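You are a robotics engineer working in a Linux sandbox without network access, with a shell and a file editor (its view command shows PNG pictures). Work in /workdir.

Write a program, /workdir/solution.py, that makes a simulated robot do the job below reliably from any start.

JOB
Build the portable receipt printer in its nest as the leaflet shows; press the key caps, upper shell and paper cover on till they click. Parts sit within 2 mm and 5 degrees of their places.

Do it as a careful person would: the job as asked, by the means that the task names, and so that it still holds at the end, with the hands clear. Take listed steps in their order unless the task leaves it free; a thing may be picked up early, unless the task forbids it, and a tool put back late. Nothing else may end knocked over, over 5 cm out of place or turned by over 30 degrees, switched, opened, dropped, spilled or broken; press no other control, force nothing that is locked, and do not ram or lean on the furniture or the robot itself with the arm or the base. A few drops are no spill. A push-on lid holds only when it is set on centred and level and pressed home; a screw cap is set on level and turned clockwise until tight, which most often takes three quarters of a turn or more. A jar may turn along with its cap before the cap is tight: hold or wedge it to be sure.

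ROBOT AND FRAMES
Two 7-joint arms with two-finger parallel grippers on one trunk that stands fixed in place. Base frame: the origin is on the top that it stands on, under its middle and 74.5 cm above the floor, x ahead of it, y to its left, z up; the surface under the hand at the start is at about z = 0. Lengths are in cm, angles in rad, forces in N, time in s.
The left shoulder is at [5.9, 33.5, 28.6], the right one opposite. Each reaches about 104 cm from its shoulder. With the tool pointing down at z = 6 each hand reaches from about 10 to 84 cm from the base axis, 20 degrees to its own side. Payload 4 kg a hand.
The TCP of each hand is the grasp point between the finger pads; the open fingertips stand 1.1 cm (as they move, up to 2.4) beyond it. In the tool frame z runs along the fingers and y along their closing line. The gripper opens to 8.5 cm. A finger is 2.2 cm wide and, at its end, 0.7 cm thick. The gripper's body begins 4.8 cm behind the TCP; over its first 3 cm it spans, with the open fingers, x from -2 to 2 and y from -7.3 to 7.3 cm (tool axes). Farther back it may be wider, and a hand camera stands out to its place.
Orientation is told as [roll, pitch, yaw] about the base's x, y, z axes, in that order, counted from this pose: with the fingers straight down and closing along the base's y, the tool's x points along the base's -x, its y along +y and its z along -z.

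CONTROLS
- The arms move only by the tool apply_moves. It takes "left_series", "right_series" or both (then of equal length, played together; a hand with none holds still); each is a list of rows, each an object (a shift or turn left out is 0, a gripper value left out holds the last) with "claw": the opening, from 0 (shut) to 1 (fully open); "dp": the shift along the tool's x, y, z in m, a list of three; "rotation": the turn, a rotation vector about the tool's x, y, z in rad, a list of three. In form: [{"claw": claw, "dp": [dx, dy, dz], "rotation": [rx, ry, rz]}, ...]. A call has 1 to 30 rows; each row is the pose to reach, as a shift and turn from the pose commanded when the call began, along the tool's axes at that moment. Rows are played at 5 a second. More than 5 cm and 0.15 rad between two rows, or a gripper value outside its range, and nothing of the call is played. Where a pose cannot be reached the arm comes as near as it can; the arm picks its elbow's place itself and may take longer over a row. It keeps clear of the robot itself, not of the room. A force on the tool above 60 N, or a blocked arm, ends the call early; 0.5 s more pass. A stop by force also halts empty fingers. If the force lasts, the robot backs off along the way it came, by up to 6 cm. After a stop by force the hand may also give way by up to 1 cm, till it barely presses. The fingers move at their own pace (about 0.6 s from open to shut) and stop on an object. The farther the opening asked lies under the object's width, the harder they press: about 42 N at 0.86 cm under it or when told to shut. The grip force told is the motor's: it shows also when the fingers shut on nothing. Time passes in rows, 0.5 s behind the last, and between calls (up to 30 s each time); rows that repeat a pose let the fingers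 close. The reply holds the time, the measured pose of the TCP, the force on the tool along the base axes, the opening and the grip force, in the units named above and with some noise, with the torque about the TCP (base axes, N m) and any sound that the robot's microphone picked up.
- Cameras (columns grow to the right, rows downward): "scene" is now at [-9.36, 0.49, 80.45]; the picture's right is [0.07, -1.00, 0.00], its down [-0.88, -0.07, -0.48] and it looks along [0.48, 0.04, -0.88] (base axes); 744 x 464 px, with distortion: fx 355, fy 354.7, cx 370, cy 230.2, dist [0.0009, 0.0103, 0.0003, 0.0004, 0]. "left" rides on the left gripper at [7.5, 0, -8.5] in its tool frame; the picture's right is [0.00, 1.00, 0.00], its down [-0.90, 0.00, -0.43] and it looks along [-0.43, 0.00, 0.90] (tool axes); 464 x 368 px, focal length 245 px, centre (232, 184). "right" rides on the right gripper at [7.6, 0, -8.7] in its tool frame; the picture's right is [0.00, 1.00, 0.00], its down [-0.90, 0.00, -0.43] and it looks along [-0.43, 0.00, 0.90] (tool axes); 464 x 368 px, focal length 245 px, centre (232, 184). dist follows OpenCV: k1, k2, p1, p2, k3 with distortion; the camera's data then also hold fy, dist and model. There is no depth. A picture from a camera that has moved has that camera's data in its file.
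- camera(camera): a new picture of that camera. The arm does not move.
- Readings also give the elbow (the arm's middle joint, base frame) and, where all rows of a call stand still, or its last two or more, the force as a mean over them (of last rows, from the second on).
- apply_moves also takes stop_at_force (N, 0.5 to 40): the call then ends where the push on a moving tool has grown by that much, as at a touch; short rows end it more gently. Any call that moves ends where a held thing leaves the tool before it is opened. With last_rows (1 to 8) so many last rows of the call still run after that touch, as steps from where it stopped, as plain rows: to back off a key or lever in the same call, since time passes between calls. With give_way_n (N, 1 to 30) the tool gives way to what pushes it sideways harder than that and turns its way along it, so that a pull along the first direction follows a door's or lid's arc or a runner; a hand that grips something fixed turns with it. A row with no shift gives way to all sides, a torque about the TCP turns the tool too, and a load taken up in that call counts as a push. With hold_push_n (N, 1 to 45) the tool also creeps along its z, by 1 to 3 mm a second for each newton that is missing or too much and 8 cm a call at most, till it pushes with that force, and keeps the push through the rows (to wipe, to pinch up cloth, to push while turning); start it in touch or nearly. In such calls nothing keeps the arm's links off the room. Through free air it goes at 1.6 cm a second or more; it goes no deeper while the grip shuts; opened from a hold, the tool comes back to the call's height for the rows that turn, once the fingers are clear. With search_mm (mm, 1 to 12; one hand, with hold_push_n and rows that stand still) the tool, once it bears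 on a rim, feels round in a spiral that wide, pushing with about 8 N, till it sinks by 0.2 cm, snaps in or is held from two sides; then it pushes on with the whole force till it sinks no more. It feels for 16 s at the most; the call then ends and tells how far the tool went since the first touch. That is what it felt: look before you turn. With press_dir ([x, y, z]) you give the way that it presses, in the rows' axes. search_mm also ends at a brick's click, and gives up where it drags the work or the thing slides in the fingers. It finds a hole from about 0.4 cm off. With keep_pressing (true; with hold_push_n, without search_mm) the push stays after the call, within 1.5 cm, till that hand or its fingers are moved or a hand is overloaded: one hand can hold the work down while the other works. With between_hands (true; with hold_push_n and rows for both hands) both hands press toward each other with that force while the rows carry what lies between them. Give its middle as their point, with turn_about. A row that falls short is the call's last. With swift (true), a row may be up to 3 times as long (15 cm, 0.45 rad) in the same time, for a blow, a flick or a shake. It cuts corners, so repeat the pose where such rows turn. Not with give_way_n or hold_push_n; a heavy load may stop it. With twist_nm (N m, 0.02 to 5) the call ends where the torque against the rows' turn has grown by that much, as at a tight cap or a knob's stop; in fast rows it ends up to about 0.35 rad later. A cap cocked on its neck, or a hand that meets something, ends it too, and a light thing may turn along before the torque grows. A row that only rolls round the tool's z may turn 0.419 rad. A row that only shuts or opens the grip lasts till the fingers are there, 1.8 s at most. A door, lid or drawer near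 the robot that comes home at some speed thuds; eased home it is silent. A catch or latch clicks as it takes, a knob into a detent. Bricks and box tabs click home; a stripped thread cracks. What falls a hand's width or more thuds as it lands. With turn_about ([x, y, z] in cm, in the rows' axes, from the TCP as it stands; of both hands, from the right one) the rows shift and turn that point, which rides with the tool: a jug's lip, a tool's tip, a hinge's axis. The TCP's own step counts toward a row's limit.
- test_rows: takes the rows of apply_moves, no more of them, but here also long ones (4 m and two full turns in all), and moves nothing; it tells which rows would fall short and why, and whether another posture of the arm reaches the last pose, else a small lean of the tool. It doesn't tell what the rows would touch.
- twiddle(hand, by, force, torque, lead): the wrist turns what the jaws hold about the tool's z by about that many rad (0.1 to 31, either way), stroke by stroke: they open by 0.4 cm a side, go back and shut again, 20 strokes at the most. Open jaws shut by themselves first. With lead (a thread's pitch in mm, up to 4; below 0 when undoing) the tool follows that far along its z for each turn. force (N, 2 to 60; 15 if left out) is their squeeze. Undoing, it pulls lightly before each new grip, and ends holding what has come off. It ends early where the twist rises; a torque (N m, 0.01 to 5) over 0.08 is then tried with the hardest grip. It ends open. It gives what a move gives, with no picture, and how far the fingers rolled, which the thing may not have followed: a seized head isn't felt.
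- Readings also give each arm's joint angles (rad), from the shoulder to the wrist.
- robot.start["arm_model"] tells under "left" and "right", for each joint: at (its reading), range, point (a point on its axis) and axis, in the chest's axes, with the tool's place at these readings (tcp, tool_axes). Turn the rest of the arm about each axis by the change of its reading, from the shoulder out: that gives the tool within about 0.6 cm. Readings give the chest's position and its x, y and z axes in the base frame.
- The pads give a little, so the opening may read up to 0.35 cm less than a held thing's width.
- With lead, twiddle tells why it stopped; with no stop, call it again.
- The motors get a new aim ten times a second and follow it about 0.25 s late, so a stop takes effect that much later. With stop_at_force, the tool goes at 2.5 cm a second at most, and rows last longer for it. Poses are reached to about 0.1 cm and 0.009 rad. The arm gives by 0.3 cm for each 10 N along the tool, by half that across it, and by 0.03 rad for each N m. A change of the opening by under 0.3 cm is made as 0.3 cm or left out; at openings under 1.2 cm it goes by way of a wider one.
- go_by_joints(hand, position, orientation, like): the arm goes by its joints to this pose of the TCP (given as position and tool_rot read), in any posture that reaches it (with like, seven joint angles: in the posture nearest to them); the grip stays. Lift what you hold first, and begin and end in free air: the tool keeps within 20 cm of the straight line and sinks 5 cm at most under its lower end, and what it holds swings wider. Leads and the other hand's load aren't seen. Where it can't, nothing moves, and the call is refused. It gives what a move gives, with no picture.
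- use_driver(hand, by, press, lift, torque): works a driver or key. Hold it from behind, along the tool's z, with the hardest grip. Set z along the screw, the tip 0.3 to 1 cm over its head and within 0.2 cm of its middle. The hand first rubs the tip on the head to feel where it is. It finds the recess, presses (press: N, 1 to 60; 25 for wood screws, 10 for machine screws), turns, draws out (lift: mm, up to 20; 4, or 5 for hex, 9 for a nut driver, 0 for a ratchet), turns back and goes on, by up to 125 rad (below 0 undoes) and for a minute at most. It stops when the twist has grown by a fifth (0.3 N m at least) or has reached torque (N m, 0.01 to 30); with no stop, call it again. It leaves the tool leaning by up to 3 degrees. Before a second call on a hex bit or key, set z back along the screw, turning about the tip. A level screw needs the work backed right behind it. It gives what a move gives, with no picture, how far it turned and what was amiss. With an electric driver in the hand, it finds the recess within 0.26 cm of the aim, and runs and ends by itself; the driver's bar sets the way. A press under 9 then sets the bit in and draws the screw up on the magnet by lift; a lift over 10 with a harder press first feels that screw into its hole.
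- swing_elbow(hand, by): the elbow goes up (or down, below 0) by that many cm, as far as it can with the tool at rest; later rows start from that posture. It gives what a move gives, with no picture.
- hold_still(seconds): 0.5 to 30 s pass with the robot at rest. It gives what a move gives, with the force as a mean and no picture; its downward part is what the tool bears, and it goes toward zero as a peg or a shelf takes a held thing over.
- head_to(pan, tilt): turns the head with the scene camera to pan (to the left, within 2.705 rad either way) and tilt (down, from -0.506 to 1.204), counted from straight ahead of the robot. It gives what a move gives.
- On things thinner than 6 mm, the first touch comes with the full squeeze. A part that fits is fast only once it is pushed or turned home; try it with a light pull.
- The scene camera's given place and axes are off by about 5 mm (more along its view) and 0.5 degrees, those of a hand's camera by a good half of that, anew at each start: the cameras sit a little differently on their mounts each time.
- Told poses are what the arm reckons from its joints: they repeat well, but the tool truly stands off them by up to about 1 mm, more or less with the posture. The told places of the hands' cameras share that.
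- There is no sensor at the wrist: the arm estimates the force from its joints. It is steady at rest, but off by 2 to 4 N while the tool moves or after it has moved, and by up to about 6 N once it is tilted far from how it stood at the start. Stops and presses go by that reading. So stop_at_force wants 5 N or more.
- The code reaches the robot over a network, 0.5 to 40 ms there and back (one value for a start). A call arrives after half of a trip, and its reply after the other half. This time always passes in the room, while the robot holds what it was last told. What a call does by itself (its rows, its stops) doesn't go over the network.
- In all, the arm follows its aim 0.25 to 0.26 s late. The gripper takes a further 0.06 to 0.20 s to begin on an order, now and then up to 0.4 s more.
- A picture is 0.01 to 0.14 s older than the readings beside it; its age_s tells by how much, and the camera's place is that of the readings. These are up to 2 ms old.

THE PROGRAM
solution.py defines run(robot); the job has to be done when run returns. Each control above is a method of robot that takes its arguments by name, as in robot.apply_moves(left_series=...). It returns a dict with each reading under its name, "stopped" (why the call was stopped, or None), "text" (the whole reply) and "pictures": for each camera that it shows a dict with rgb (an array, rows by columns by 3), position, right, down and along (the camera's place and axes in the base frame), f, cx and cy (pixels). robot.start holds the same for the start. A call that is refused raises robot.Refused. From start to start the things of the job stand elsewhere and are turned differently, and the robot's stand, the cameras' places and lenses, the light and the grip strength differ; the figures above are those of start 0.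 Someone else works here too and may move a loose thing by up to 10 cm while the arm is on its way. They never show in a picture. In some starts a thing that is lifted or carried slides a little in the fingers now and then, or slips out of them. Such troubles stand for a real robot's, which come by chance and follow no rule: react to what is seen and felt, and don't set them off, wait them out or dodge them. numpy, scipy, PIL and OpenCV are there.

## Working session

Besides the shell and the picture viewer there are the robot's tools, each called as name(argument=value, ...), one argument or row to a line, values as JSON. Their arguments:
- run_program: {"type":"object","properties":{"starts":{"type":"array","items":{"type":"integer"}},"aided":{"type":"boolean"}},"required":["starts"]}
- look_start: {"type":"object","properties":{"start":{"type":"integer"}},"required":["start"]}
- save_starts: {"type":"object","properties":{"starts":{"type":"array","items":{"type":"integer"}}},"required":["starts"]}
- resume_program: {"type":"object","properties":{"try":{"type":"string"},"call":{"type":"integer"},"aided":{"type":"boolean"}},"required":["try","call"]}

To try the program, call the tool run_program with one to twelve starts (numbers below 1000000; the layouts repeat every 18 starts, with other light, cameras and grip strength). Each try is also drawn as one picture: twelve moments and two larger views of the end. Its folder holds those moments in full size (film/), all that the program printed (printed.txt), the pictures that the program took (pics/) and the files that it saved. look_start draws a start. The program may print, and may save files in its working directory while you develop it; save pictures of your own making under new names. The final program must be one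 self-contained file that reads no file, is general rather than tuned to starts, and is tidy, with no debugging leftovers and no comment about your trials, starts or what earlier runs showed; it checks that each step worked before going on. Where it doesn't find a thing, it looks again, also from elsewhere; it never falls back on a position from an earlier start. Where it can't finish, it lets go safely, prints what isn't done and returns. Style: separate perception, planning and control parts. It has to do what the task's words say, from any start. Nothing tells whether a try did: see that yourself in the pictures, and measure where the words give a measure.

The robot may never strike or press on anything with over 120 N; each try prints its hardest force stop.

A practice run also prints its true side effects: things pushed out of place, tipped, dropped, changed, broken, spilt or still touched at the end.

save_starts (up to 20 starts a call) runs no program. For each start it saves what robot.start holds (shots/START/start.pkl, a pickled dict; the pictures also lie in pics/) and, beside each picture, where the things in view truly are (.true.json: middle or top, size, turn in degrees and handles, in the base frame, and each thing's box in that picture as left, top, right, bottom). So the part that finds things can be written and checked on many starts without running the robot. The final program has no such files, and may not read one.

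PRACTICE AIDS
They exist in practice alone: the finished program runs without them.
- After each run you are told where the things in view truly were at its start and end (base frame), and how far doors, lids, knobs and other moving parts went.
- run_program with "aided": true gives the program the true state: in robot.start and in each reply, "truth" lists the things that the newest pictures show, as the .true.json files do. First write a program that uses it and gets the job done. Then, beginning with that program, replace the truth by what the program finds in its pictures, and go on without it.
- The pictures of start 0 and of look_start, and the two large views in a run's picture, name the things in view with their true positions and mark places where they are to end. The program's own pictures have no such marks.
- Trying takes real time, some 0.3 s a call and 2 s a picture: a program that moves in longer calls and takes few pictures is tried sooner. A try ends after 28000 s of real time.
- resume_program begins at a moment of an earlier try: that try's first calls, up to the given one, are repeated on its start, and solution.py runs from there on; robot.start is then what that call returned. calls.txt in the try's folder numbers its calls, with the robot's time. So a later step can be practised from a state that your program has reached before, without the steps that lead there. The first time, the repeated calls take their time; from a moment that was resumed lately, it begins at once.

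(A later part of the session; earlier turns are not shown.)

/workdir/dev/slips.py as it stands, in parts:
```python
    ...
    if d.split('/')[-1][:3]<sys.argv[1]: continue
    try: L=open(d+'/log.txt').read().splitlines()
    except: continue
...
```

run_program(
  starts=[336,337,338,339,340,341,342,343,344,345,346,347],
  aided=true,
)

```text
start 336: the program ran to its end; ended at 425 s after 243 calls; force stops 0; side effects: none; picture: runs/042_start336/film.png
truly, at the start (base frame, cm): grey lower shell middle [29.0, 33.4, 1.4], turned 0.0 degrees; blue battery pack middle [13.4, 8.6, 1.0], turned 111.0 degrees; charging jack middle [53.5, 33.0, 0.6], turned 65.0 degrees; yellow-labelled printer module middle [41.7, 25.6, 1.6], turned -18.0 degrees; green control board middle [41.6, 10.2, 1.9], turned -58.0 degrees; display module middle [32.4, 8.7, 0.6], turned 3.0 degrees; white paper roll middle [48.7, 6.2, 1.5], turned 128.0 degrees; green key cap middle [14.9, 1.8, 0.6], turned 132.0 degrees; red key cap middle [43.1, -10.2, 0.6], turned -2.0 degrees; orange upper shell middle [30.1, -14.6, 1.3], turned -90.0 degrees; smoked paper cover middle [43.8, -28.1, 0.6], turned -1.0 degrees; leaflet middle [62.9, -0.6, 13.3], turned -88.0 degrees; roll cradle middle [31.8, -26.0, 0.6], turned -90.0 degrees
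truly, at the end (base frame, cm): grey lower shell middle [31.8, 1.0, 2.2], turned -90.0 degrees; yellow-labelled printer module middle [36.1, 1.0, 2.7], turned 90.0 degrees; green control board middle [29.8, 0.9, 3.6], turned -90.0 degrees; display module middle [30.9, 0.9, 3.9], turned -90.0 degrees; white paper roll middle [36.8, 1.0, 2.9], turned 90.0 degrees; green key cap middle [28.3, 3.1, 4.2], turned 65.0 degrees; red key cap middle [28.3, -1.3, 4.2], turned -93.0 degrees; orange upper shell middle [31.8, 1.0, 3.9], turned -90.0 degrees; smoked paper cover middle [36.5, 1.0, 5.2], turned 90.0 degrees; roll cradle middle [31.8, -26.0, 0.6], turned -90.0 degrees; board rest middle [41.6, 10.1, 0.7], turned -58.0 degrees; black parts bin middle [65.8, -49.0, 3.8], turned -90.0 degrees; yellow parts bin middle [65.8, 53.0, 3.8], turned -90.0 degrees; leaflet middle [62.9, -0.6, 13.3], turned -88.0 degrees

start 337: the program ran to its end; ended at 464 s after 258 calls; force stops 0; side effects: none; picture: runs/042_start337/film.png
truly, at the start (base frame, cm): grey lower shell middle [28.6, 20.1, 1.4], turned -115.0 degrees; blue battery pack middle [9.9, 17.9, 1.0], turned 65.0 degrees; charging jack middle [46.9, 4.1, 0.6], turned 100.0 degrees; yellow-labelled printer module middle [53.6, 35.2, 1.6], turned 168.0 degrees; green control board middle [46.2, 21.8, 1.9], turned -93.0 degrees; display module middle [47.8, -27.0, 0.6], turned 173.0 degrees; white paper roll middle [38.4, -35.1, 1.5], turned 171.0 degrees; green key cap middle [41.1, 8.0, 0.6], turned 108.0 degrees; red key cap middle [14.4, -6.8, 0.6], turned -140.0 degrees; orange upper shell middle [31.2, -10.6, 1.3], turned 88.0 degrees; smoked paper cover middle [12.5, 1.1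, 0.6], turned 4.0 degrees; leaflet middle [61.3, 1.9, 13.3], turned -91.0 degrees; roll cradle middle [31.8, -26.0, 0.6], turned -90.0 degrees; black parts bin middle [65.8, -49.0, 3.8], turned -90.0 degrees
truly, at the end (base frame, cm): grey lower shell middle [31.8, 1.0, 2.2], turned -90.0 degrees; charging jack middle [25.8, 1.0, 1.6], turned 180.0 degrees; yellow-labelled printer module middle [36.1, 1.1, 2.7], turned 90.0 degrees; green control board middle [29.8, 1.1, 3.6], turned -90.0 degrees; display module middle [30.9, 1.1, 3.9], turned -91.0 degrees; white paper roll middle [36.8, 1.0, 3.0], turned -90.0 degrees; green key cap middle [28.3, 3.3, 4.2], turned 153.0 degrees; red key cap middle [28.3, -1.1, 4.2], turned 153.0 degrees; orange upper shell middle [31.8, 1.0, 3.9], turned -90.0 degrees; smoked paper cover middle [36.5, 1.0, 5.2], turned -90.0 degrees; roll cradle middle [31.8, -26.0, 0.6], turned -90.0 degrees; yellow parts bin middle [65.8, 53.0, 3.8], turned -90.0 degrees; board rest middle [46.2, 21.8, 0.7], turned -93.0 degrees; black parts bin middle [65.8, -49.0, 3.8], turned -90.0 degrees; leaflet middle [61.3, 1.9, 13.3], turned -91.0 degrees

start 338: the program ran to its end; ended at 461 s after 273 calls; force stops 0; side effects: none; picture: runs/042_start338/film.png
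truly, at the start (base frame, cm): grey lower shell middle [23.7, 15.5, 1.4], turned -96.0 degrees; blue battery pack middle [33.1, 40.0, 1.0], turned 87.0 degrees; charging jack middle [25.9, 24.0, 0.6], turned 132.0 degrees; yellow-labelled printer module middle [46.3, 28.0, 1.6], turned 171.0 degrees; green control board middle [44.3, 10.3, 1.9], turned -83.0 degrees; display module middle [39.7, -21.6, 0.6], turned -116.0 degrees; white paper roll middle [34.8, 0.6, 2.3], turned 16.0 degrees; green key cap middle [24.8, -15.3, 0.6], turned 152.0 degrees; red key cap middle [46.7, 0.5, 0.6], turned -43.0 degrees; orange upper shell middle [39.7, -9.7, 1.3], turned -88.0 degrees; smoked paper cover middle [18.7, -29.9, 0.6], turned -118.0 degrees; leaflet middle [61.8, -2.5, 13.3], turned -93.0 degrees; roll cradle middle [31.8, -26.0, 0.6], turned -90.0 degrees
truly, at the end (base frame, cm): grey lower shell middle [31.8, 1.0, 2.2], turned -90.0 degrees; yellow-labelled printer module middle [36.1, 0.9, 2.7], turned 90.0 degrees; green control board middle [29.7, 0.9, 3.6], turned -90.0 degrees; display module middle [30.7, 0.9, 3.9], turned -90.0 degrees; white paper roll middle [36.7, 1.0, 2.9], turned 90.0 degrees; green key cap middle [28.2, 3.1, 4.2], turned -164.0 degrees; red key cap middle [28.2, -1.3, 4.2], turned 2.0 degrees; orange upper shell middle [31.8, 1.0, 3.9], turned -90.0 degrees; smoked paper cover middle [36.5, 1.0, 5.2], turned -90.0 degrees; board rest middle [44.3, 10.3, 0.7], turned -83.0 degrees; yellow parts bin middle [65.8, 53.0, 3.8], turned -90.0 degrees; leaflet middle [61.8, -2.5, 13.3], turned -93.0 degrees

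start 339: the program ran to its end; ended at 459 s after 247 calls; force stops 0; side effects: none; picture: runs/042_start339/film.png
truly, at the start (base frame, cm): grey lower shell middle [21.2, 14.3, 1.4], turned -85.0 degrees; blue battery pack middle [34.9, 16.2, 1.0], turned 137.0 degrees; charging jack middle [21.5, 24.6, 0.6], turned -168.0 degrees; yellow-labelled printer module middle [36.8, 25.9, 1.6], turned -148.0 degrees; green control board middle [47.5, 15.3, 1.9], turned -82.0 degrees; display module middle [47.7, 7.2, 0.6], turned 179.0 degrees; white paper roll middle [17.5, 2.2, 1.5], turned -26.0 degrees; green key cap middle [21.8, -28.6, 0.6], turned 96.0 degrees; red key cap middle [15.0, -16.8, 0.6], turned -3.0 degrees; orange upper shell middle [41.7, -10.4, 1.3], turned 96.0 degrees; smoked paper cover middle [46.8, -22.7, 0.6], turned 177.0 degrees; leaflet middle [63.5, 7.7, 13.3], turned -90.0 degrees; roll cradle middle [31.8, -26.0, 0.6], turned -90.0 degrees; black parts bin middle [65.8, -49.0, 3.8], turned -90.0 degrees; yellow parts bin middle [65.8, 53.0, 3.8], turned -90.0 degrees
truly, at the end (base frame, cm): grey lower shell middle [31.8, 1.0, 2.2], turned -90.0 degrees; yellow-labelled printer module middle [36.0, 1.0, 2.7], turned 90.0 degrees; green control board middle [29.8, 0.9, 3.6], turned -90.0 degrees; display module middle [30.9, 0.9, 3.9], turned 90.0 degrees; white paper roll middle [36.7, 0.9, 2.9], turned -90.0 degrees; green key cap middle [28.3, 3.1, 4.2], turned 119.0 degrees; red key cap middle [28.3, -1.3, 4.2], turned 110.0 degrees; orange upper shell middle [31.8, 1.0, 3.9], turned -90.0 degrees; smoked paper cover middle [36.5, 1.0, 5.2], turned -90.0 degrees; board rest middle [47.5, 15.3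, 0.7], turned -82.0 degrees; leaflet middle [63.5, 7.7, 13.3], turned -90.0 degrees; yellow parts bin middle [65.8, 53.0, 3.8], turned -90.0 degrees

start 340: the program ran to its end; ended at 491 s after 294 calls; force stops 0; side effects: none; picture: runs/042_start340/film.png
truly, at the start (base frame, cm): grey lower shell middle [17.9, 4.6, 1.4], turned 5.0 degrees; blue battery pack middle [38.7, 3.3, 1.0], turned -113.0 degrees; charging jack middle [25.6, 13.5, 0.6], turned -122.0 degrees; yellow-labelled printer module middle [13.0, 22.3, 1.6], turned 115.0 degrees; green control board middle [38.8, 15.4, 1.9], turned -78.0 degrees; display module middle [15.8, -13.8, 0.6], turned -96.0 degrees; white paper roll middle [18.5, -10.5, 1.5], turned -88.0 degrees; green key cap middle [41.7, -34.8, 0.6], turned 127.0 degrees; red key cap middle [28.0, -17.0, 0.6], turned 92.0 degrees; orange upper shell middle [40.7, -23.2, 1.3], turned -177.0 degrees; smoked paper cover middle [25.7, -25.4, 0.6], turned 45.0 degrees; leaflet middle [62.1, -10.2, 13.3], turned -91.0 degrees; roll cradle middle [31.8, -36.0, 0.6], turned -90.0 degrees; yellow parts bin middle [65.8, 43.0, 3.8], turned -90.0 degrees
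truly, at the end (base frame, cm): grey lower shell middle [31.8, -9.0, 2.2], turned -90.0 degrees; yellow-labelled printer module middle [36.0, -9.0, 2.7], turned 90.0 degrees; green control board middle [29.7, -8.9, 3.6], turned -90.0 degrees; display module middle [30.7, -9.0, 3.9], turned -90.0 degrees; white paper roll middle [36.7, -9.1, 2.9], turned -90.0 degrees; green key cap middle [28.2, -6.7, 4.2], turned 172.0 degrees; red key cap middle [28.1, -11.1, 4.2], turned 93.0 degrees; orange upper shell middle [31.8, -9.0, 3.9], turned -90.0 degrees; smoked paper cover middle [36.5, -9.0, 5.2], turned 90.0 degrees; board rest middle [38.8, 15.4, 0.7], turned -78.0 degrees; yellow parts bin middle [65.8, 43.0, 3.8], turned -90.0 degrees

start 341: the program ran to its end; ended at 746 s after 389 calls; force stops 0; side effects: none; picture: runs/042_start341/film.png
truly, at the start (base frame, cm): grey lower shell middle [27.2, 24.6, 1.4], turned -87.0 degrees; blue battery pack middle [24.4, 40.6, 1.0], turned -83.0 degrees; charging jack middle [46.1, 10.9, 0.6], turned 137.0 degrees; yellow-labelled printer module middle [12.8, 2.7, 1.6], turned 179.0 degrees; green control board middle [43.9, 25.2, 1.9], turned -95.0 degrees; display module middle [41.0, -34.4, 0.6], turned 5.0 degrees; white paper roll middle [27.2, -30.4, 1.5], turned 102.0 degrees; green key cap middle [25.8, -21.4, 0.6], turned 60.0 degrees; red key cap middle [43.8, 4.8, 0.6], turned 116.0 degrees; orange upper shell middle [23.4, -6.8, 1.3], turned 93.0 degrees; smoked paper cover middle [43.9, -21.0, 0.6], turned 25.0 degrees; roll cradle middle [31.8, -21.0, 0.6], turned -90.0 degrees; leaflet middle [62.7, 6.0, 13.3], turned -90.0 degrees; yellow parts bin middle [65.8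, 58.0, 3.8], turned -90.0 degrees; black parts bin middle [65.8, -44.0, 3.8], turned -90.0 degrees
truly, at the end (base frame, cm): grey lower shell middle [31.8, 6.0, 2.2], turned -90.0 degrees; yellow-labelled printer module middle [36.1, 6.0, 2.7], turned 90.0 degrees; green control board middle [29.7, 6.0, 3.6], turned -90.0 degrees; display module middle [30.8, 6.0, 3.9], turned 90.0 degrees; white paper roll middle [36.8, 6.0, 2.9], turned 90.0 degrees; green key cap middle [28.2, 8.2, 4.2], turned 106.0 degrees; red key cap middle [28.2, 3.8, 4.2], turned 49.0 degrees; orange upper shell middle [31.8, 6.0, 3.9], turned -90.0 degrees; smoked paper cover middle [36.5, 6.0, 5.2], turned 89.0 degrees; board rest middle [43.9, 25.2, 0.7], turned -95.0 degrees; yellow parts bin middle [65.8, 58.0, 3.8], turned -90.0 degrees; leaflet middle [62.7, 6.0, 13.3], turned -90.0 degrees

start 342: the program ran to its end; ended at 532 s after 281 calls; force stops 0; side effects: none; picture: runs/042_start342/film.png
truly, at the start (base frame, cm): grey lower shell middle [30.9, 16.0, 1.4], turned -65.0 degrees; blue battery pack middle [10.6, 23.9, 1.0], turned 155.0 degrees; charging jack middle [14.1, 1.2, 0.6], turned -116.0 degrees; yellow-labelled printer module middle [51.9, 28.5, 1.6], turned 73.0 degrees; green control board middle [46.1, 14.9, 1.9], turned -98.0 degrees; display module middle [27.8, -29.5, 0.6], turned 12.0 degrees; white paper roll middle [18.1, -21.0, 1.5], turned 102.0 degrees; green key cap middle [11.4, -26.7, 0.6], turned -148.0 degrees; orange upper shell middle [38.1, -13.3, 1.3], turned -89.0 degrees; smoked paper cover middle [25.2, -10.3, 0.6], turned 109.0 degrees; board rest middle [46.1, 14.9, 0.7], turned -98.0 degrees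; leaflet middle [61.7, -0.3, 13.3], turned -90.0 degrees; roll cradle middle [25.3, -21.8, 0.6], turned -84.0 degrees; yellow parts bin middle [65.8, 53.0, 3.8], turned -90.0 degrees; black parts bin middle [65.8, -49.0, 3.8], turned -90.0 degrees
truly, at the end (base frame, cm): grey lower shell middle [31.8, 1.0, 2.2], turned -90.0 degrees; yellow-labelled printer module middle [36.1, 1.0, 2.7], turned 90.0 degrees; green control board middle [29.7, 1.0, 3.6], turned -90.0 degrees; display module middle [30.8, 1.0, 3.9], turned 90.0 degrees; white paper roll middle [36.7, 1.0, 3.0], turned 90.0 degrees; green key cap middle [28.2, 3.2, 4.2], turned -103.0 degrees; red key cap middle [28.2, -1.2, 4.2], turned 135.0 degrees; orange upper shell middle [31.8, 1.0, 3.9], turned -90.0 degrees; smoked paper cover middle [36.5, 1.0, 5.2], turned 90.0 degrees; board rest middle [46.1, 14.9, 0.7], turned -98.0 degrees; yellow parts bin middle [65.8, 53.0, 3.8], turned -90.0 degrees

start 343: the program ran to its end; ended at 466 s after 259 calls; force stops 0; side effects: none; picture: runs/042_start343/film.png
truly, at the start (base frame, cm): grey lower shell middle [26.1, 28.8, 1.4], turned 129.0 degrees; blue battery pack middle [26.1, 48.3, 1.0], turned 12.0 degrees; charging jack middle [19.1, 7.5, 0.6], turned -90.0 degrees; yellow-labelled printer module middle [53.4, 38.2, 1.6], turned 156.0 degrees; green control board middle [43.4, 21.0, 1.9], turned -80.0 degrees; display module middle [44.0, 10.8, 0.6], turned -108.0 degrees; white paper roll middle [29.7, -24.7, 1.5], turned -10.0 degrees; green key cap middle [18.6, 17.1, 0.6], turned 8.0 degrees; red key cap middle [24.4, -12.0, 0.6], turned 125.0 degrees; orange upper shell middle [39.9, -2.9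, 1.3], turned -83.0 degrees; smoked paper cover middle [19.5, 0.3, 0.6], turned -113.0 degrees; roll cradle middle [31.8, -16.0, 0.6], turned -90.0 degrees; leaflet middle [62.9, 10.1, 13.3], turned -91.0 degrees; yellow parts bin middle [65.8, 63.0, 3.8], turned -90.0 degrees
truly, at the end (base frame, cm): grey lower shell middle [31.8, 11.1, 2.2], turned -90.0 degrees; blue battery pack middle [29.7, 11.0, 2.0], turned -90.0 degrees; charging jack middle [25.8, 11.1, 1.6], turned 180.0 degrees; yellow-labelled printer module middle [36.1, 11.0, 2.7], turned 89.0 degrees; green control board middle [29.7, 11.1, 3.6], turned -90.0 degrees; display module middle [30.9, 11.1, 3.9], turned -90.0 degrees; white paper roll middle [36.7, 11.0, 2.9], turned 89.0 degrees; green key cap middle [28.2, 13.3, 4.2], turned -81.0 degrees; red key cap middle [28.2, 8.9, 4.2], turned -123.0 degrees; orange upper shell middle [31.8, 11.1, 3.9], turned -90.0 degrees; smoked paper cover middle [36.5, 11.1, 5.2], turned -90.0 degrees; roll cradle middle [31.8, -16.0, 0.6], turned -90.0 degrees; black parts bin middle [65.8, -39.0, 3.8], turned -90.0 degrees

start 344: the program ran to its end; ended at 482 s after 274 calls; force stops 0; side effects: none; picture: runs/042_start344/film.png
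truly, at the start (base frame, cm): grey lower shell middle [44.2, 36.2, 1.4], turned -15.0 degrees; blue battery pack middle [12.5, 18.7, 1.0], turned 5.0 degrees; charging jack middle [15.5, 12.4, 0.6], turned -73.0 degrees; yellow-labelled printer module middle [28.2, 33.6, 1.6], turned 91.0 degrees; green control board middle [34.0, 11.7, 1.9], turned -83.0 degrees; display module middle [20.1, 0.4, 0.6], turned 116.0 degrees; white paper roll middle [39.9, -30.4, 1.5], turned 120.0 degrees; green key cap middle [40.1, -5.9, 0.6], turned -46.0 degrees; red key cap middle [60.8, -27.9, 0.6], turned 135.0 degrees; orange upper shell middle [36.9, -14.0, 1.3], turned -95.0 degrees; smoked paper cover middle [5.8, -20.9, 0.6], turned -143.0 degrees; roll cradle middle [31.8, -26.0, 0.6], turned -90.0 degrees; leaflet middle [63.4, 1.6, 13.3], turned -91.0 degrees; black parts bin middle [65.8, -49.0, 3.8], turned -90.0 degrees
truly, at the end (base frame, cm): grey lower shell middle [31.8, 1.0, 2.2], turned -90.0 degrees; yellow-labelled printer module middle [36.0, 1.0, 2.7], turned 90.0 degrees; green control board middle [29.7, 1.0, 3.6], turned -90.0 degrees; display module middle [30.8, 1.0, 3.9], turned 90.0 degrees; white paper roll middle [36.7, 1.0, 2.9], turned 90.0 degrees; green key cap middle [28.2, 3.2, 4.2], turned -47.0 degrees; red key cap middle [28.2, -1.2, 4.2], turned -180.0 degrees; orange upper shell middle [31.8, 1.0, 3.9], turned -90.0 degrees; smoked paper cover middle [36.4, 1.0, 5.2], turned -90.0 degrees; yellow parts bin middle [65.8, 53.0, 3.8], turned -90.0 degrees; board rest middle [34.0, 11.7, 0.7], turned -83.0 degrees; roll cradle middle [31.8, -26.0, 0.6], turned -90.0 degrees

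start 345: the program ran to its end; ended at 662 s after 364 calls; force stops 0; side effects: none; picture: runs/042_start345/film.png
truly, at the start (base frame, cm): grey lower shell middle [22.8, 10.5, 1.4], turned 101.0 degrees; blue battery pack middle [16.3, 26.3, 1.0], turned 115.0 degrees; charging jack middle [21.6, 34.4, 0.6], turned -82.0 degrees; yellow-labelled printer module middle [41.8, 33.3, 1.6], turned 149.0 degrees; green control board middle [38.3, 10.5, 1.9], turned -93.0 degrees; display module middle [39.3, -8.3, 0.6], turned 163.0 degrees; white paper roll middle [17.8, -37.3, 1.5], turned 78.0 degrees; green key cap middle [0.0, -13.3, 0.6], turned 83.0 degrees; red key cap middle [17.3, -9.1, 0.6], turned 48.0 degrees; orange upper shell middle [26.6, -17.3, 1.3], turned -86.0 degrees; smoked paper cover middle [42.7, -32.8, 0.6], turned 63.0 degrees; leaflet middle [57.4, 2.8, 13.3], turned -91.0 degrees; roll cradle middle [26.8, -31.0, 0.6], turned -90.0 degrees; black parts bin middle [60.8, -54.0, 3.8], turned -90.0 degrees
truly, at the end (base frame, cm): grey lower shell middle [26.8, -4.0, 2.2], turned -90.0 degrees; yellow-labelled printer module middle [31.2, -4.0, 2.7], turned 90.0 degrees; green control board middle [24.7, -4.0, 3.6], turned -90.0 degrees; display module middle [25.9, -4.1, 3.9], turned 89.0 degrees; white paper roll middle [31.9, -4.0, 2.9], turned -90.0 degrees; green key cap middle [23.3, -1.8, 4.2], turned 105.0 degrees; red key cap middle [23.2, -6.2, 4.2], turned 137.0 degrees; orange upper shell middle [26.8, -4.0, 3.9], turned -90.0 degrees; smoked paper cover middle [31.5, -4.0, 5.2], turned 90.0 degrees; black parts bin middle [60.8, -54.0, 3.8], turned -90.0 degrees; roll cradle middle [26.8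, -31.0, 0.6], turned -90.0 degrees; yellow parts bin middle [60.8, 48.0, 3.8], turned -90.0 degrees

start 346: the program ran to its end; ended at 503 s after 280 calls; force stops 0; side effects: none; picture: runs/042_start346/film.png
truly, at the start (base frame, cm): grey lower shell middle [26.4, 20.1, 1.4], turned 81.0 degrees; blue battery pack middle [36.2, 39.9, 1.0], turned -57.0 degrees; charging jack middle [15.3, 31.6, 0.6], turned -72.0 degrees; yellow-labelled printer module middle [43.0, 24.5, 1.6], turned 153.0 degrees; green control board middle [40.9, 12.7, 1.9], turned -86.0 degrees; display module middle [44.4, -2.9, 0.6], turned 90.0 degrees; white paper roll middle [13.8, -22.0, 1.5], turned 32.0 degrees; green key cap middle [18.7, -4.7, 0.6], turned -89.0 degrees; red key cap middle [22.6, -25.1, 0.6], turned -24.0 degrees; orange upper shell middle [37.9, -12.1, 1.3], turned -98.0 degrees; smoked paper cover middle [47.2, -34.8, 0.6], turned -122.0 degrees; leaflet middle [62.7, 3.4, 13.3], turned -92.0 degrees; roll cradle middle [31.8, -26.0, 0.6], turned -90.0 degrees; black parts bin middle [65.8, -49.0, 3.8], turned -90.0 degrees
truly, at the end (base frame, cm): grey lower shell middle [31.8, 1.1, 2.2], turned -90.0 degrees; yellow-labelled printer module middle [36.1, 1.1, 2.7], turned 90.0 degrees; green control board middle [29.7, 1.1, 3.6], turned -90.0 degrees; display module middle [30.8, 1.1, 3.9], turned 90.0 degrees; white paper roll middle [36.7, 1.1, 2.9], turned 90.0 degrees; green key cap middle [28.2, 3.3, 4.2], turned -67.0 degrees; red key cap middle [28.2, -1.1, 4.2], turned -92.0 degrees; orange upper shell middle [31.8, 1.1, 3.9], turned -90.0 degrees; smoked paper cover middle [36.4, 1.1, 5.2], turned -90.0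 degrees; roll cradle middle [31.8, -26.0, 0.6], turned -90.0 degrees; board rest middle [40.9, 12.7, 0.7], turned -86.0 degrees; black parts bin middle [65.8, -49.0, 3.8], turned -90.0 degrees; yellow parts bin middle [65.8, 53.0, 3.8], turned -90.0 degrees; leaflet middle [62.7, 3.4, 13.3], turned -92.0 degrees

start 347: the program ran to its end; ended at 837 s after 434 calls; force stops 0; side effects: mp upper is still touched; picture: runs/042_start347/film.png
truly, at the start (base frame, cm): grey lower shell middle [32.4, 14.3, 1.4], turned -50.0 degrees; blue battery pack middle [15.0, -7.6, 1.0], turned 10.0 degrees; charging jack middle [11.0, 1.4, 0.6], turned -175.0 degrees; yellow-labelled printer module middle [-7.2, -11.6, 1.6], turned -177.0 degrees; green control board middle [-0.4, 19.4, 1.9], turned 94.0 degrees; display module middle [15.2, 35.4, 0.6], turned 75.0 degrees; white paper roll middle [9.3, 63.1, 1.5], turned -134.0 degrees; green key cap middle [-1.2, 30.8, 0.6], turned 56.0 degrees; red key cap middle [3.8, 60.2, 0.6], turned -27.0 degrees; orange upper shell middle [34.7, 43.8, 1.3], turned -124.0 degrees
truly, at the end (base frame, cm): grey lower shell middle [13.2, 23.9, 2.2], turned 90.0 degrees; yellow-labelled printer module middle [9.0, 24.0, 2.7], turned -90.0 degrees; display module middle [14.1, 23.9, 3.9], turned 90.0 degrees; white paper roll middle [8.3, 23.9, 2.9], turned 90.0 degrees; green key cap middle [16.8, 21.7, 4.2], turned 147.0 degrees; red key cap middle [16.8, 26.1, 4.3], turned 85.0 degrees; orange upper shell middle [13.2, 23.9, 3.9], turned 90.0 degrees; smoked paper cover middle [8.5, 23.9, 5.2], turned -90.0 degrees; roll cradle middle [13.2, 51.0, 0.6], turned 90.0 degrees; black parts bin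 middle [-20.8, 74.0, 3.8], turned 90.0 degrees
```

```bash
cd /workdir && grep -H "TROUBLE\|^END\|SLID" runs/042_*/log.txt | sed 's/runs\/042_start//; s/\/log.txt//' | cut -c1-150; for s in 341 345 347; do echo; echo $s; grep "====\|ANY\|lowered False\|confirmed .* False" runs/042_start$s/log.txt | cut -c1-140; done
```

```text
336:END seated 11 clock 424.7 pics 58 cpu 137
337:END seated 11 clock 464.0 pics 61 cpu 148
338:END seated 11 clock 460.7 pics 61 cpu 154
339:END seated 11 clock 459.2 pics 58 cpu 131
340:END seated 11 clock 490.7 pics 67 cpu 159
341:   TROUBLE in set_down there is no way to set the printer module down
341:   TROUBLE in set_down the printer module slipped out of the fingers
341:   TROUBLE in insert the cover slipped out of the fingers
341:END seated 11 clock 745.9 pics 79 cpu 241
342:END seated 11 clock 531.6 pics 64 cpu 195
343:END seated 11 clock 466.4 pics 62 cpu 151
344:END seated 11 clock 482.5 pics 64 cpu 153
345:   TROUBLE in take the lower shell slipped out of the fingers
345:   TROUBLE in insert the lower shell slipped out of the fingers
345:   TROUBLE in insert the display slipped out of the fingers
345:   TROUBLE in take the display has moved
345:END seated 11 clock 661.7 pics 85 cpu 219
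346:END seated 11 clock 503.1 pics 63 cpu 162
347:      SLID [-0.32 -0.05 -0.11]
347:END seated 11 clock 837.5 pics 86 cpu 254

341
==== lower shell at call 46
==== jack at call 66
==== battery at call 83
==== printer module at call 115
      ANY printer module q0.41 n147 tilt 61 z 1.94 27s vs truth [-14.86  15.69   1.08] 170.8
      ANY printer module q0.15 n143 tilt 39 z 2.22 23s vs truth [-21.8   20.54   1.84] -110.8
==== board at call 232
==== red cap at call 250
==== green cap at call 268
==== display at call 288
==== upper shell at call 307
==== roll at call 333
==== cover at call 352

345
==== lower shell at call 52
==== jack at call 104
==== battery at call 123
==== printer module at call 146
==== board at call 167
==== red cap at call 185
==== green cap at call 216
==== display at call 235
      ANY display q0.78 n60 tilt 1 z -0.03 6s vs truth [-0.03  0.04 -0.01] -0.2
==== upper shell at call 289
==== roll at call 313
==== cover at call 345

347
==== lower shell at call 87
==== jack at call 107
==== battery at call 139
==== printer module at call 156
==== board at call 178
==== red cap at call 198
==== green cap at call 233
==== display at call 274
==== upper shell at call 309
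      lowered False [ 0.29  0.05 -0.61] [0.6 0.6 0. ]
==== roll at call 363
==== cover at call 397
```

```bash
cd /workdir && awk '/==== printer module/,/==== board/' runs/042_start341/log.txt | grep -v "^      fit\|picture" | cut -c1-230 | head -120
```

```text
==== printer module at call 115
next_part printer module
approach printer module 
  [117] 228.4 r n13  [12.74, 2.64, 9.01] yaw 3.14 F [-0.5, 0.8, -0.4] o 8.53 j 1.7 0.5 0.4 -1.0  
      best printer module q0.71 n66 [12.83  2.63  0.02] vs truth [ 0.03 -0.1  -0.02] 0.5
      best printer module q0.73 n66 [12.83  2.63  0.02] vs truth [ 0.03 -0.1  -0.02] 0.5
take printer module right cost 7.6 grip [0.   0.   1.75 1.57 5.5 ] open 7.3 tilt 0.00 final False
  [119] 234.2 r n4  [12.89, 2.53, 6.25] yaw 3.13 F [-1.1, 2.4, -0.6] o 7.31 j 1.7 0.5 0.4 -1.0  
  [121] 235.9 r n5 stop_=8 [12.88, 2.63, 3.73] yaw 3.13 F [-1.2, 1.6, 0.9] o 7.31 j 1.6 0.6 0.3 -1.0  
  [122] 237.2 r n2  [12.88, 2.63, 3.74] yaw 3.13 F [-0.6, 2.1, 2.1] o 5.62 j 1.6 0.6 0.3 -1.0  
  [123] 238.8 r n5  [12.85, 2.6, 10.4] yaw 3.13 F [-2.1, -0.4, 0.6] o 5.62 j 1.7 0.5 0.4 -1.1  
set_down right
  [125] 244.0 r n13  [40.9, -9.07, 10.32] yaw 1.58 F [-1.6, 2.9, -1.9] o 5.62 j 1.2 0.7 0.8 -1.6  
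  [126] 245.7 r n6  [40.91, -9.02, 4.87] yaw 1.57 F [-0.9, 1.3, -0.2] o 5.62 j 1.1 0.7 0.7 -1.5  
  [127] 247.8 r n8 stop_=6 [40.92, -9.12, 2.93] yaw 1.57 F [-3.0, 1.7, 1.1] o 5.62 j 1.1 0.8 0.7 -1.4  
  [128] 249.6 r n6  [40.88, -9.03, 10.37] yaw 1.57 F [-0.5, 1.6, 0.9] o 5.62 j 1.2 0.7 0.9 -1.5  
  [130] 251.6 r n7  [40.93, -9.02, 10.28] yaw 2.36 F [-1.5, 0.8, 0.7] o 5.62 j 1.0 0.6 0.6 -0.9  
  [131] 253.3 r n6  [40.9, -9.06, 4.94] yaw 2.36 F [-0.6, 0.9, 1.0] o 5.62 j 1.0 0.7 0.6 -0.9  
  [132] 255.7 r n9 stop_=6 [40.93, -9.0, 2.9] yaw 2.36 F [0.1, 1.0, 0.7] o 5.62 j 0.9 0.7 0.5 -0.8  
  [133] 257.2 r n5  [40.95, -9.11, 10.35] yaw 2.36 F [1.2, 1.0, 1.6] o 5.62 j 1.0 0.6 0.6 -0.9  
  [135] 259.2 r n7  [40.95, -9.0, 10.36] yaw 3.14 F [-1.4, 0.1, 0.6] o 5.62 j 0.9 0.6 0.4 -0.3  
  [136] 261.0 r n6  [40.91, -9.06, 4.91] yaw 3.14 F [-1.4, 0.3, 2.2] o 5.62 j 0.8 0.7 0.4 -0.2  
  [137] 263.1 r n8 stop_=6 [40.92, -9.04, 2.96] yaw 3.14 F [-0.5, 0.8, 4.0] o 5.62 j 0.8 0.7 0.3 -0.2  
  [138] 264.9 r n6  [40.92, -9.06, 10.41] yaw -3.14 F [0.0, 0.7, 0.5] o 5.62 j 0.9 0.6 0.4 -0.3  
  [140] 266.9 r n7  [40.93, -8.98, 10.35] yaw -2.35 F [-2.6, 1.8, -0.4] o 5.62 j 0.7 0.5 0.2 0.3  
  [141] 268.6 r n6  [40.95, -9.03, 4.9] yaw -2.36 F [-1.6, 0.1, 1.4] o 5.62 j 0.7 0.6 0.2 0.4  
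  [142] 270.8 r n8 stop_=6 [40.91, -9.06, 2.93] yaw -2.36 F [-1.9, 1.1, 0.9] o 5.62 j 0.7 0.7 0.2 0.4  
  [143] 272.5 r n6  [40.92, -9.05, 10.35] yaw -2.36 F [-2.7, 1.4, 0.3] o 5.62 j 0.7 0.5 0.2 0.3  
  [145] 276.3 r n16  [13.9, 14.98, 10.32] yaw 2.36 F [-1.6, -0.6, -0.5] o 5.62 j 1.8 0.7 0.6 -1.8  
  [146] 278.1 r n6  [13.96, 14.87, 4.86] yaw 2.36 F [-2.8, 1.0, 1.2] o 5.62 j 1.8 0.8 0.6 -1.7  
  [147] 280.2 r n8 stop_=6 [13.98, 14.93, 2.9] yaw 2.36 F [-2.3, 2.2, 0.7] o 5.62 j 1.7 0.8 0.5 -1.7  
  [148] 281.9 r n6  [13.96, 14.93, 10.43] yaw 2.36 F [-1.6, 0.4, -0.2] o 5.62 j 1.8 0.7 0.6 -1.8  
  [150] 284.0 r n7  [13.88, 14.95, 10.28] yaw 3.14 F [0.3, -0.1, 1.4] o 5.62 j 1.7 0.7 0.4 -1.1  
  [151] 285.7 r n6  [13.93, 14.95, 4.89] yaw 3.14 F [-3.3, 1.4, 1.1] o 5.62 j 1.6 0.8 0.4 -1.1  
  [152] 287.9 r n8 stop_=6 [13.95, 14.92, 2.89] yaw 3.14 F [-0.6, 1.6, 0.9] o 5.62 j 1.6 0.8 0.3 -1.1  
  [153] 289.6 r n6  [13.97, 15.0, 10.43] yaw 3.14 F [-1.7, 3.8, 0.7] o 5.62 j 1.7 0.7 0.4 -1.1  
  [155] 294.1 r n19  [40.91, -8.99, 10.24] yaw -1.57 F [0.1, 2.9, 0.0] o 5.62 j 0.6 0.5 -0.0 0.9  
  [156] 296.0 r n7  [40.89, -8.98, 4.86] yaw -1.57 F [0.1, 0.7, 2.8] o 5.62 j 0.6 0.6 -0.0 0.9  
  [157] 298.1 r n8 stop_=6 [40.91, -8.95, 2.8] yaw -1.57 F [-1.1, 1.6, 1.8] o 5.62 j 0.6 0.7 -0.0 0.9  
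  [158] 299.9 r n6  [40.9, -9.0, 10.36] yaw -1.57 F [-2.3, 3.5, 0.6] o 5.62 j 0.6 0.5 -0.0 1.0  
  [160] 303.1 r n13  [40.92, -9.03, 10.28] yaw -0.00 F [-0.3, 2.5, 2.2] o 5.62 j 0.3 0.6 -0.5 2.2  
  [161] 304.9 r n6  [40.85, -9.03, 4.86] yaw 0.00 F [-0.1, 1.6, 2.0] o 5.62 j 0.3 0.7 -0.4 2.1  
  [162] 307.0 r n8 stop_=6 [40.84, -9.1, 2.94] yaw 0.00 F [-2.6, 2.2, 0.7] o 5.62 j 0.3 0.7 -0.4 2.1  
  [163] 308.8 r n6  [40.83, -9.07, 10.39] yaw 0.00 F [-1.6, 2.5, -0.4] o 5.62 j 0.3 0.6 -0.5 2.2  
   TROUBLE in set_down there is no way to set the printer module down
free_hands 
set_down right
  [165] 312.4 r n2  [40.84, -9.05, 10.34] yaw 0.00 F [-1.5, 2.4, -0.1] o 5.62 j 0.3 0.6 -0.5 2.2  
  [166] 314.1 r n6  [40.83, -9.01, 4.87] yaw 0.00 F [-1.3, 1.6, 1.4] o 5.62 j 0.3 0.7 -0.4 2.1  
  [167] 316.3 r n8 stop_=6 [40.8, -9.09, 2.9] yaw 0.00 F [-2.3, 2.7, 1.2] o 5.62 j 0.3 0.7 -0.4 2.1  
  [168] 318.0 r n6  [40.84, -8.97, 10.39] yaw 0.00 F [-2.0, 2.6, -0.8] o 5.62 j 0.3 0.6 -0.5 2.2  
  [170] 320.1 r n7  [40.88, -9.02, 10.3] yaw -0.79 F [-1.4, 3.0, 0.2] o 5.62 j 0.4 0.6 -0.3 1.6  
  [171] 321.8 r n6  [40.83, -9.01, 4.89] yaw -0.79 F [-0.8, 2.1, 2.2] o 5.62 j 0.5 0.7 -0.2 1.5  
  [172] 323.9 r n8 stop_=6 [40.85, -8.99, 2.88] yaw -0.79 F [-2.4, 0.9, 1.4] o 5.62 j 0.5 0.7 -0.2 1.5  
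  [173] 325.7 r n6  [40.87, -8.99, 10.38] yaw -0.79 F [-0.5, 1.3, 1.8] o 5.62 j 0.4 0.6 -0.2 1.6  
  [175] 327.7 r n7  [40.87, -8.99, 10.31] yaw -1.57 F [-2.0, 1.3, 2.1] o 5.62 j 0.6 0.5 -0.0 0.9  
  [176] 329.7 r n7  [40.83, -8.98, 4.91] yaw -1.57 F [-2.0, 2.2, -1.0] o 5.62 j 0.6 0.6 -0.0 0.9  
  [177] 331.8 r n8 stop_=6 [40.9, -9.0, 2.89] yaw -1.57 F [-2.6, 1.2, -0.4] o 5.62 j 0.6 0.7 -0.0 0.9  
  [178] 333.5 r n6  [40.86, -9.0, 10.37] yaw -1.57 F [-0.7, 1.2, -0.3] o 4.64 j 0.6 0.5 -0.0 0.9 stopped in row 6 (right hand): the held thing left the tool 
  [180] 338.2 r n20  [13.83, 14.96, 10.33] yaw 0.79 F [-0.5, -0.2, 0.3] o 4.64 j 1.0 0.8 -0.7 2.1  
   TROUBLE in set_down the printer module slipped out of the fingers
find printer module
view_of [13.86 14.97  0.  ]
park left  
  [182] 343.2 r n19  [13.88, 14.93, 15.03] yaw -1.57 F [-1.3, 1.4, 0.8] o 8.53 j 1.4 0.6 -0.1 0.1  
      best printer module q0.38 n41 [25.76  7.5  -0.  ] vs truth [-15.11  16.6   -0.04] -0.0
      best printer module q0.00 n0 [0. 0. 0.] 
examine printer module  
park left  
  [185] 349.2 r n9  [25.68, 7.38, 9.47] yaw -0.52 F [-0.3, 0.1, 1.7] o 8.53 j 0.9 0.6 -0.3 1.3  
  [188] 352.5 r n13  [25.58, 7.36, 17.03] yaw -2.10 F [-1.1, 2.0, 0.5] o 8.53 j 1.2 0.5 0.1 -0.0  
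  [191] 355.8 r n13  [25.66, 7.41, 9.5] yaw 2.62 F [-0.3, 1.4, 2.3] o 8.53 j 1.4 0.6 0.4 -1.3  
      ANY printer module q0.41 n147 tilt 61 z 1.94 27s vs truth [-14.86  15.69   1.08] 170.8
examine printer module  
  [194] 384.7 r n5  [13.8, 14.93, 9.51] yaw 2.62 F [-0.1, 0.6, 1.1] o 8.53 j 1.7 0.7 0.5 -1.6  
park left  
  [197] 388.9 r n17  [13.89, 14.92, 17.0] yaw -1.57 F [-1.4, 1.5, 1.6] o 8.53 j 1.3 0.5 -0.1 0.1  
park left  
  [200] 392.2 r n13  [13.89, 15.02, 9.49] yaw 0.00 F [-2.2, 1.1, 0.7] o 8.53 j 1.1 0.7 -0.5 1.4  
      ANY printer module q0.15 n143 tilt 39 z 2.22 23s vs truth [-21.8   20.54   1.84] -110.8
view_of [13.86 14.97  0.  ]
park left  
  [203] 419.2 r n17  [13.86, 15.01, 15.02] yaw -2.09 F [-0.9, -0.3, 0.4] o 8.53 j 1.4 0.6 0.1 -0.3  
      best printer module q0.38 n69 [25.52  7.49  0.  ] vs truth [-15.35  16.59  -0.03] -0.6
      best printer module q0.00 n0 [0. 0. 0.] 
view_of [12.16  2.57  0.  ]
park left  
  [206] 427.7 r n4  [12.18, 2.49, 14.97] yaw -2.09 F [-0.8, 2.5, 1.4] o 8.53 j 1.5 0.3 0.1 -0.3  
      best printer module q0.38 n41 [-0.92 -3.73 -0.  ] vs truth [-41.82   5.4   -0.04] 88.2
withdraw [13.86 14.97  0.  ]
park right 
  [209] 437.1 r n8  [39.04, -10.48, 24.08] yaw -2.89 F [-1.7, 2.3, 0.3] o 8.53 j 0.9 0.3 0.4 -0.2  
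look_round 
  [210] head_to {'pan': 0.46470339984431913, 'tilt': 1.15}
overview 4s
      printer module [40.51 -9.49] vs truth [-0.36 -0.39 -0.04] 0.0 1
view_of [40.51 -9.49  0.  ]
  [213] 446.6 r n15  [40.51, -9.49, 15.01] yaw -1.05 F [-1.6, 1.4, -0.5] o 8.53 j 0.6 0.4 -0.0 1.5  
      best printer module q0.70 n57 [40.85 -9.2   0.01] vs truth [-0.02 -0.1  -0.03] 0.2
      best printer module q0.70 n57 [40.85 -9.2   0.01] vs truth [-0.02 -0.1  -0.03] 0.2
next_part printer module
approach printer module 
  [216] 452.7 r n17  [35.54, 5.94, 11.0] yaw 3.14 F [0.2, 0.6, 2.1] o 8.53 j 1.2 0.7 0.5 -0.6  
review 
  [219] 459.8 r n25  [41.47, -9.23, 9.02] yaw 0.00 F [-0.3, 1.9, 1.8] o 8.53 j 0.3 0.6 -0.4 2.3  
      best printer module q0.74 n58 [40.87 -9.16 -0.01] vs truth [-0.   -0.06 -0.04] 0.1
      best printer module q0.73 n58 [40.86 -9.16 -0.  ] vs truth [-0.01 -0.06 -0.04] 0.1
take printer module right cost 1.3 grip [0.   0.6  2.35 0.   7.1 ] open 8.5 tilt 0.00 final True
  [221] 462.4 r n4  [41.49, -9.15, 6.45] yaw 0.00 F [-2.2, 1.8, 0.7] o 8.53 j 0.4 0.7 -0.3 2.2  
  [223] 464.2 r n5 stop_=8 [41.48, -9.17, 3.92] yaw 0.00 F [-1.5, 0.0, 1.2] o 8.53 j 0.4 0.7 -0.3 2.2  
  [224] 465.8 r n2  [41.47, -9.17, 4.04] yaw 0.00 F [-0.5, -0.7, 3.9] o 7.09 j 0.4 0.7 -0.3 2.2  
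  [225] 467.3 r n5  [41.47, -9.12, 10.72] yaw 0.00 F [-1.1, 1.2, 0.9] o 7.09 j 0.3 0.6 -0.4 2.3  
insert printer module right cost 1.3 grip [0.   0.6  2.35 0.   7.1 ] open 8.5 tilt 0.00 final True
  [227] 473.0 r n25  [35.59, -6.05, 10.64] yaw -3.14 F [-1.0, 1.0, -0.4] o 7.09 j 1.1 0.5 0.5 -0.4  
  [229] 475.7 r n10  [35.44, 5.96, 7.23] yaw -3.14 F [-2.2, 1.0, 1.2] o 7.09 j 1.2 0.7 0.5 -0.6  
  [230] 479.2 r n15 stop_=6 [35.54, 5.95, 5.12] yaw -3.14 F [0.0, 1.2, 1.3] o 7.09 j 1.2 0.8 0.5 -0.5 stopped in row 15 (right hand): FORCE 
      lowered True [ 0.05 -0.01 -0.03] [ 0.1  0.1 -0.2]
  [231] 481.5 r n6  [35.54, 5.94, 8.97] yaw 3.14 F [-1.3, 2.3, -1.0] o 8.5 j 1.2 0.7 0.5 -0.6  
      confirmed printer module True [ 0.   -0.07  0.  ] [ 0.   0.  -0.2]
==== board at call 232
```

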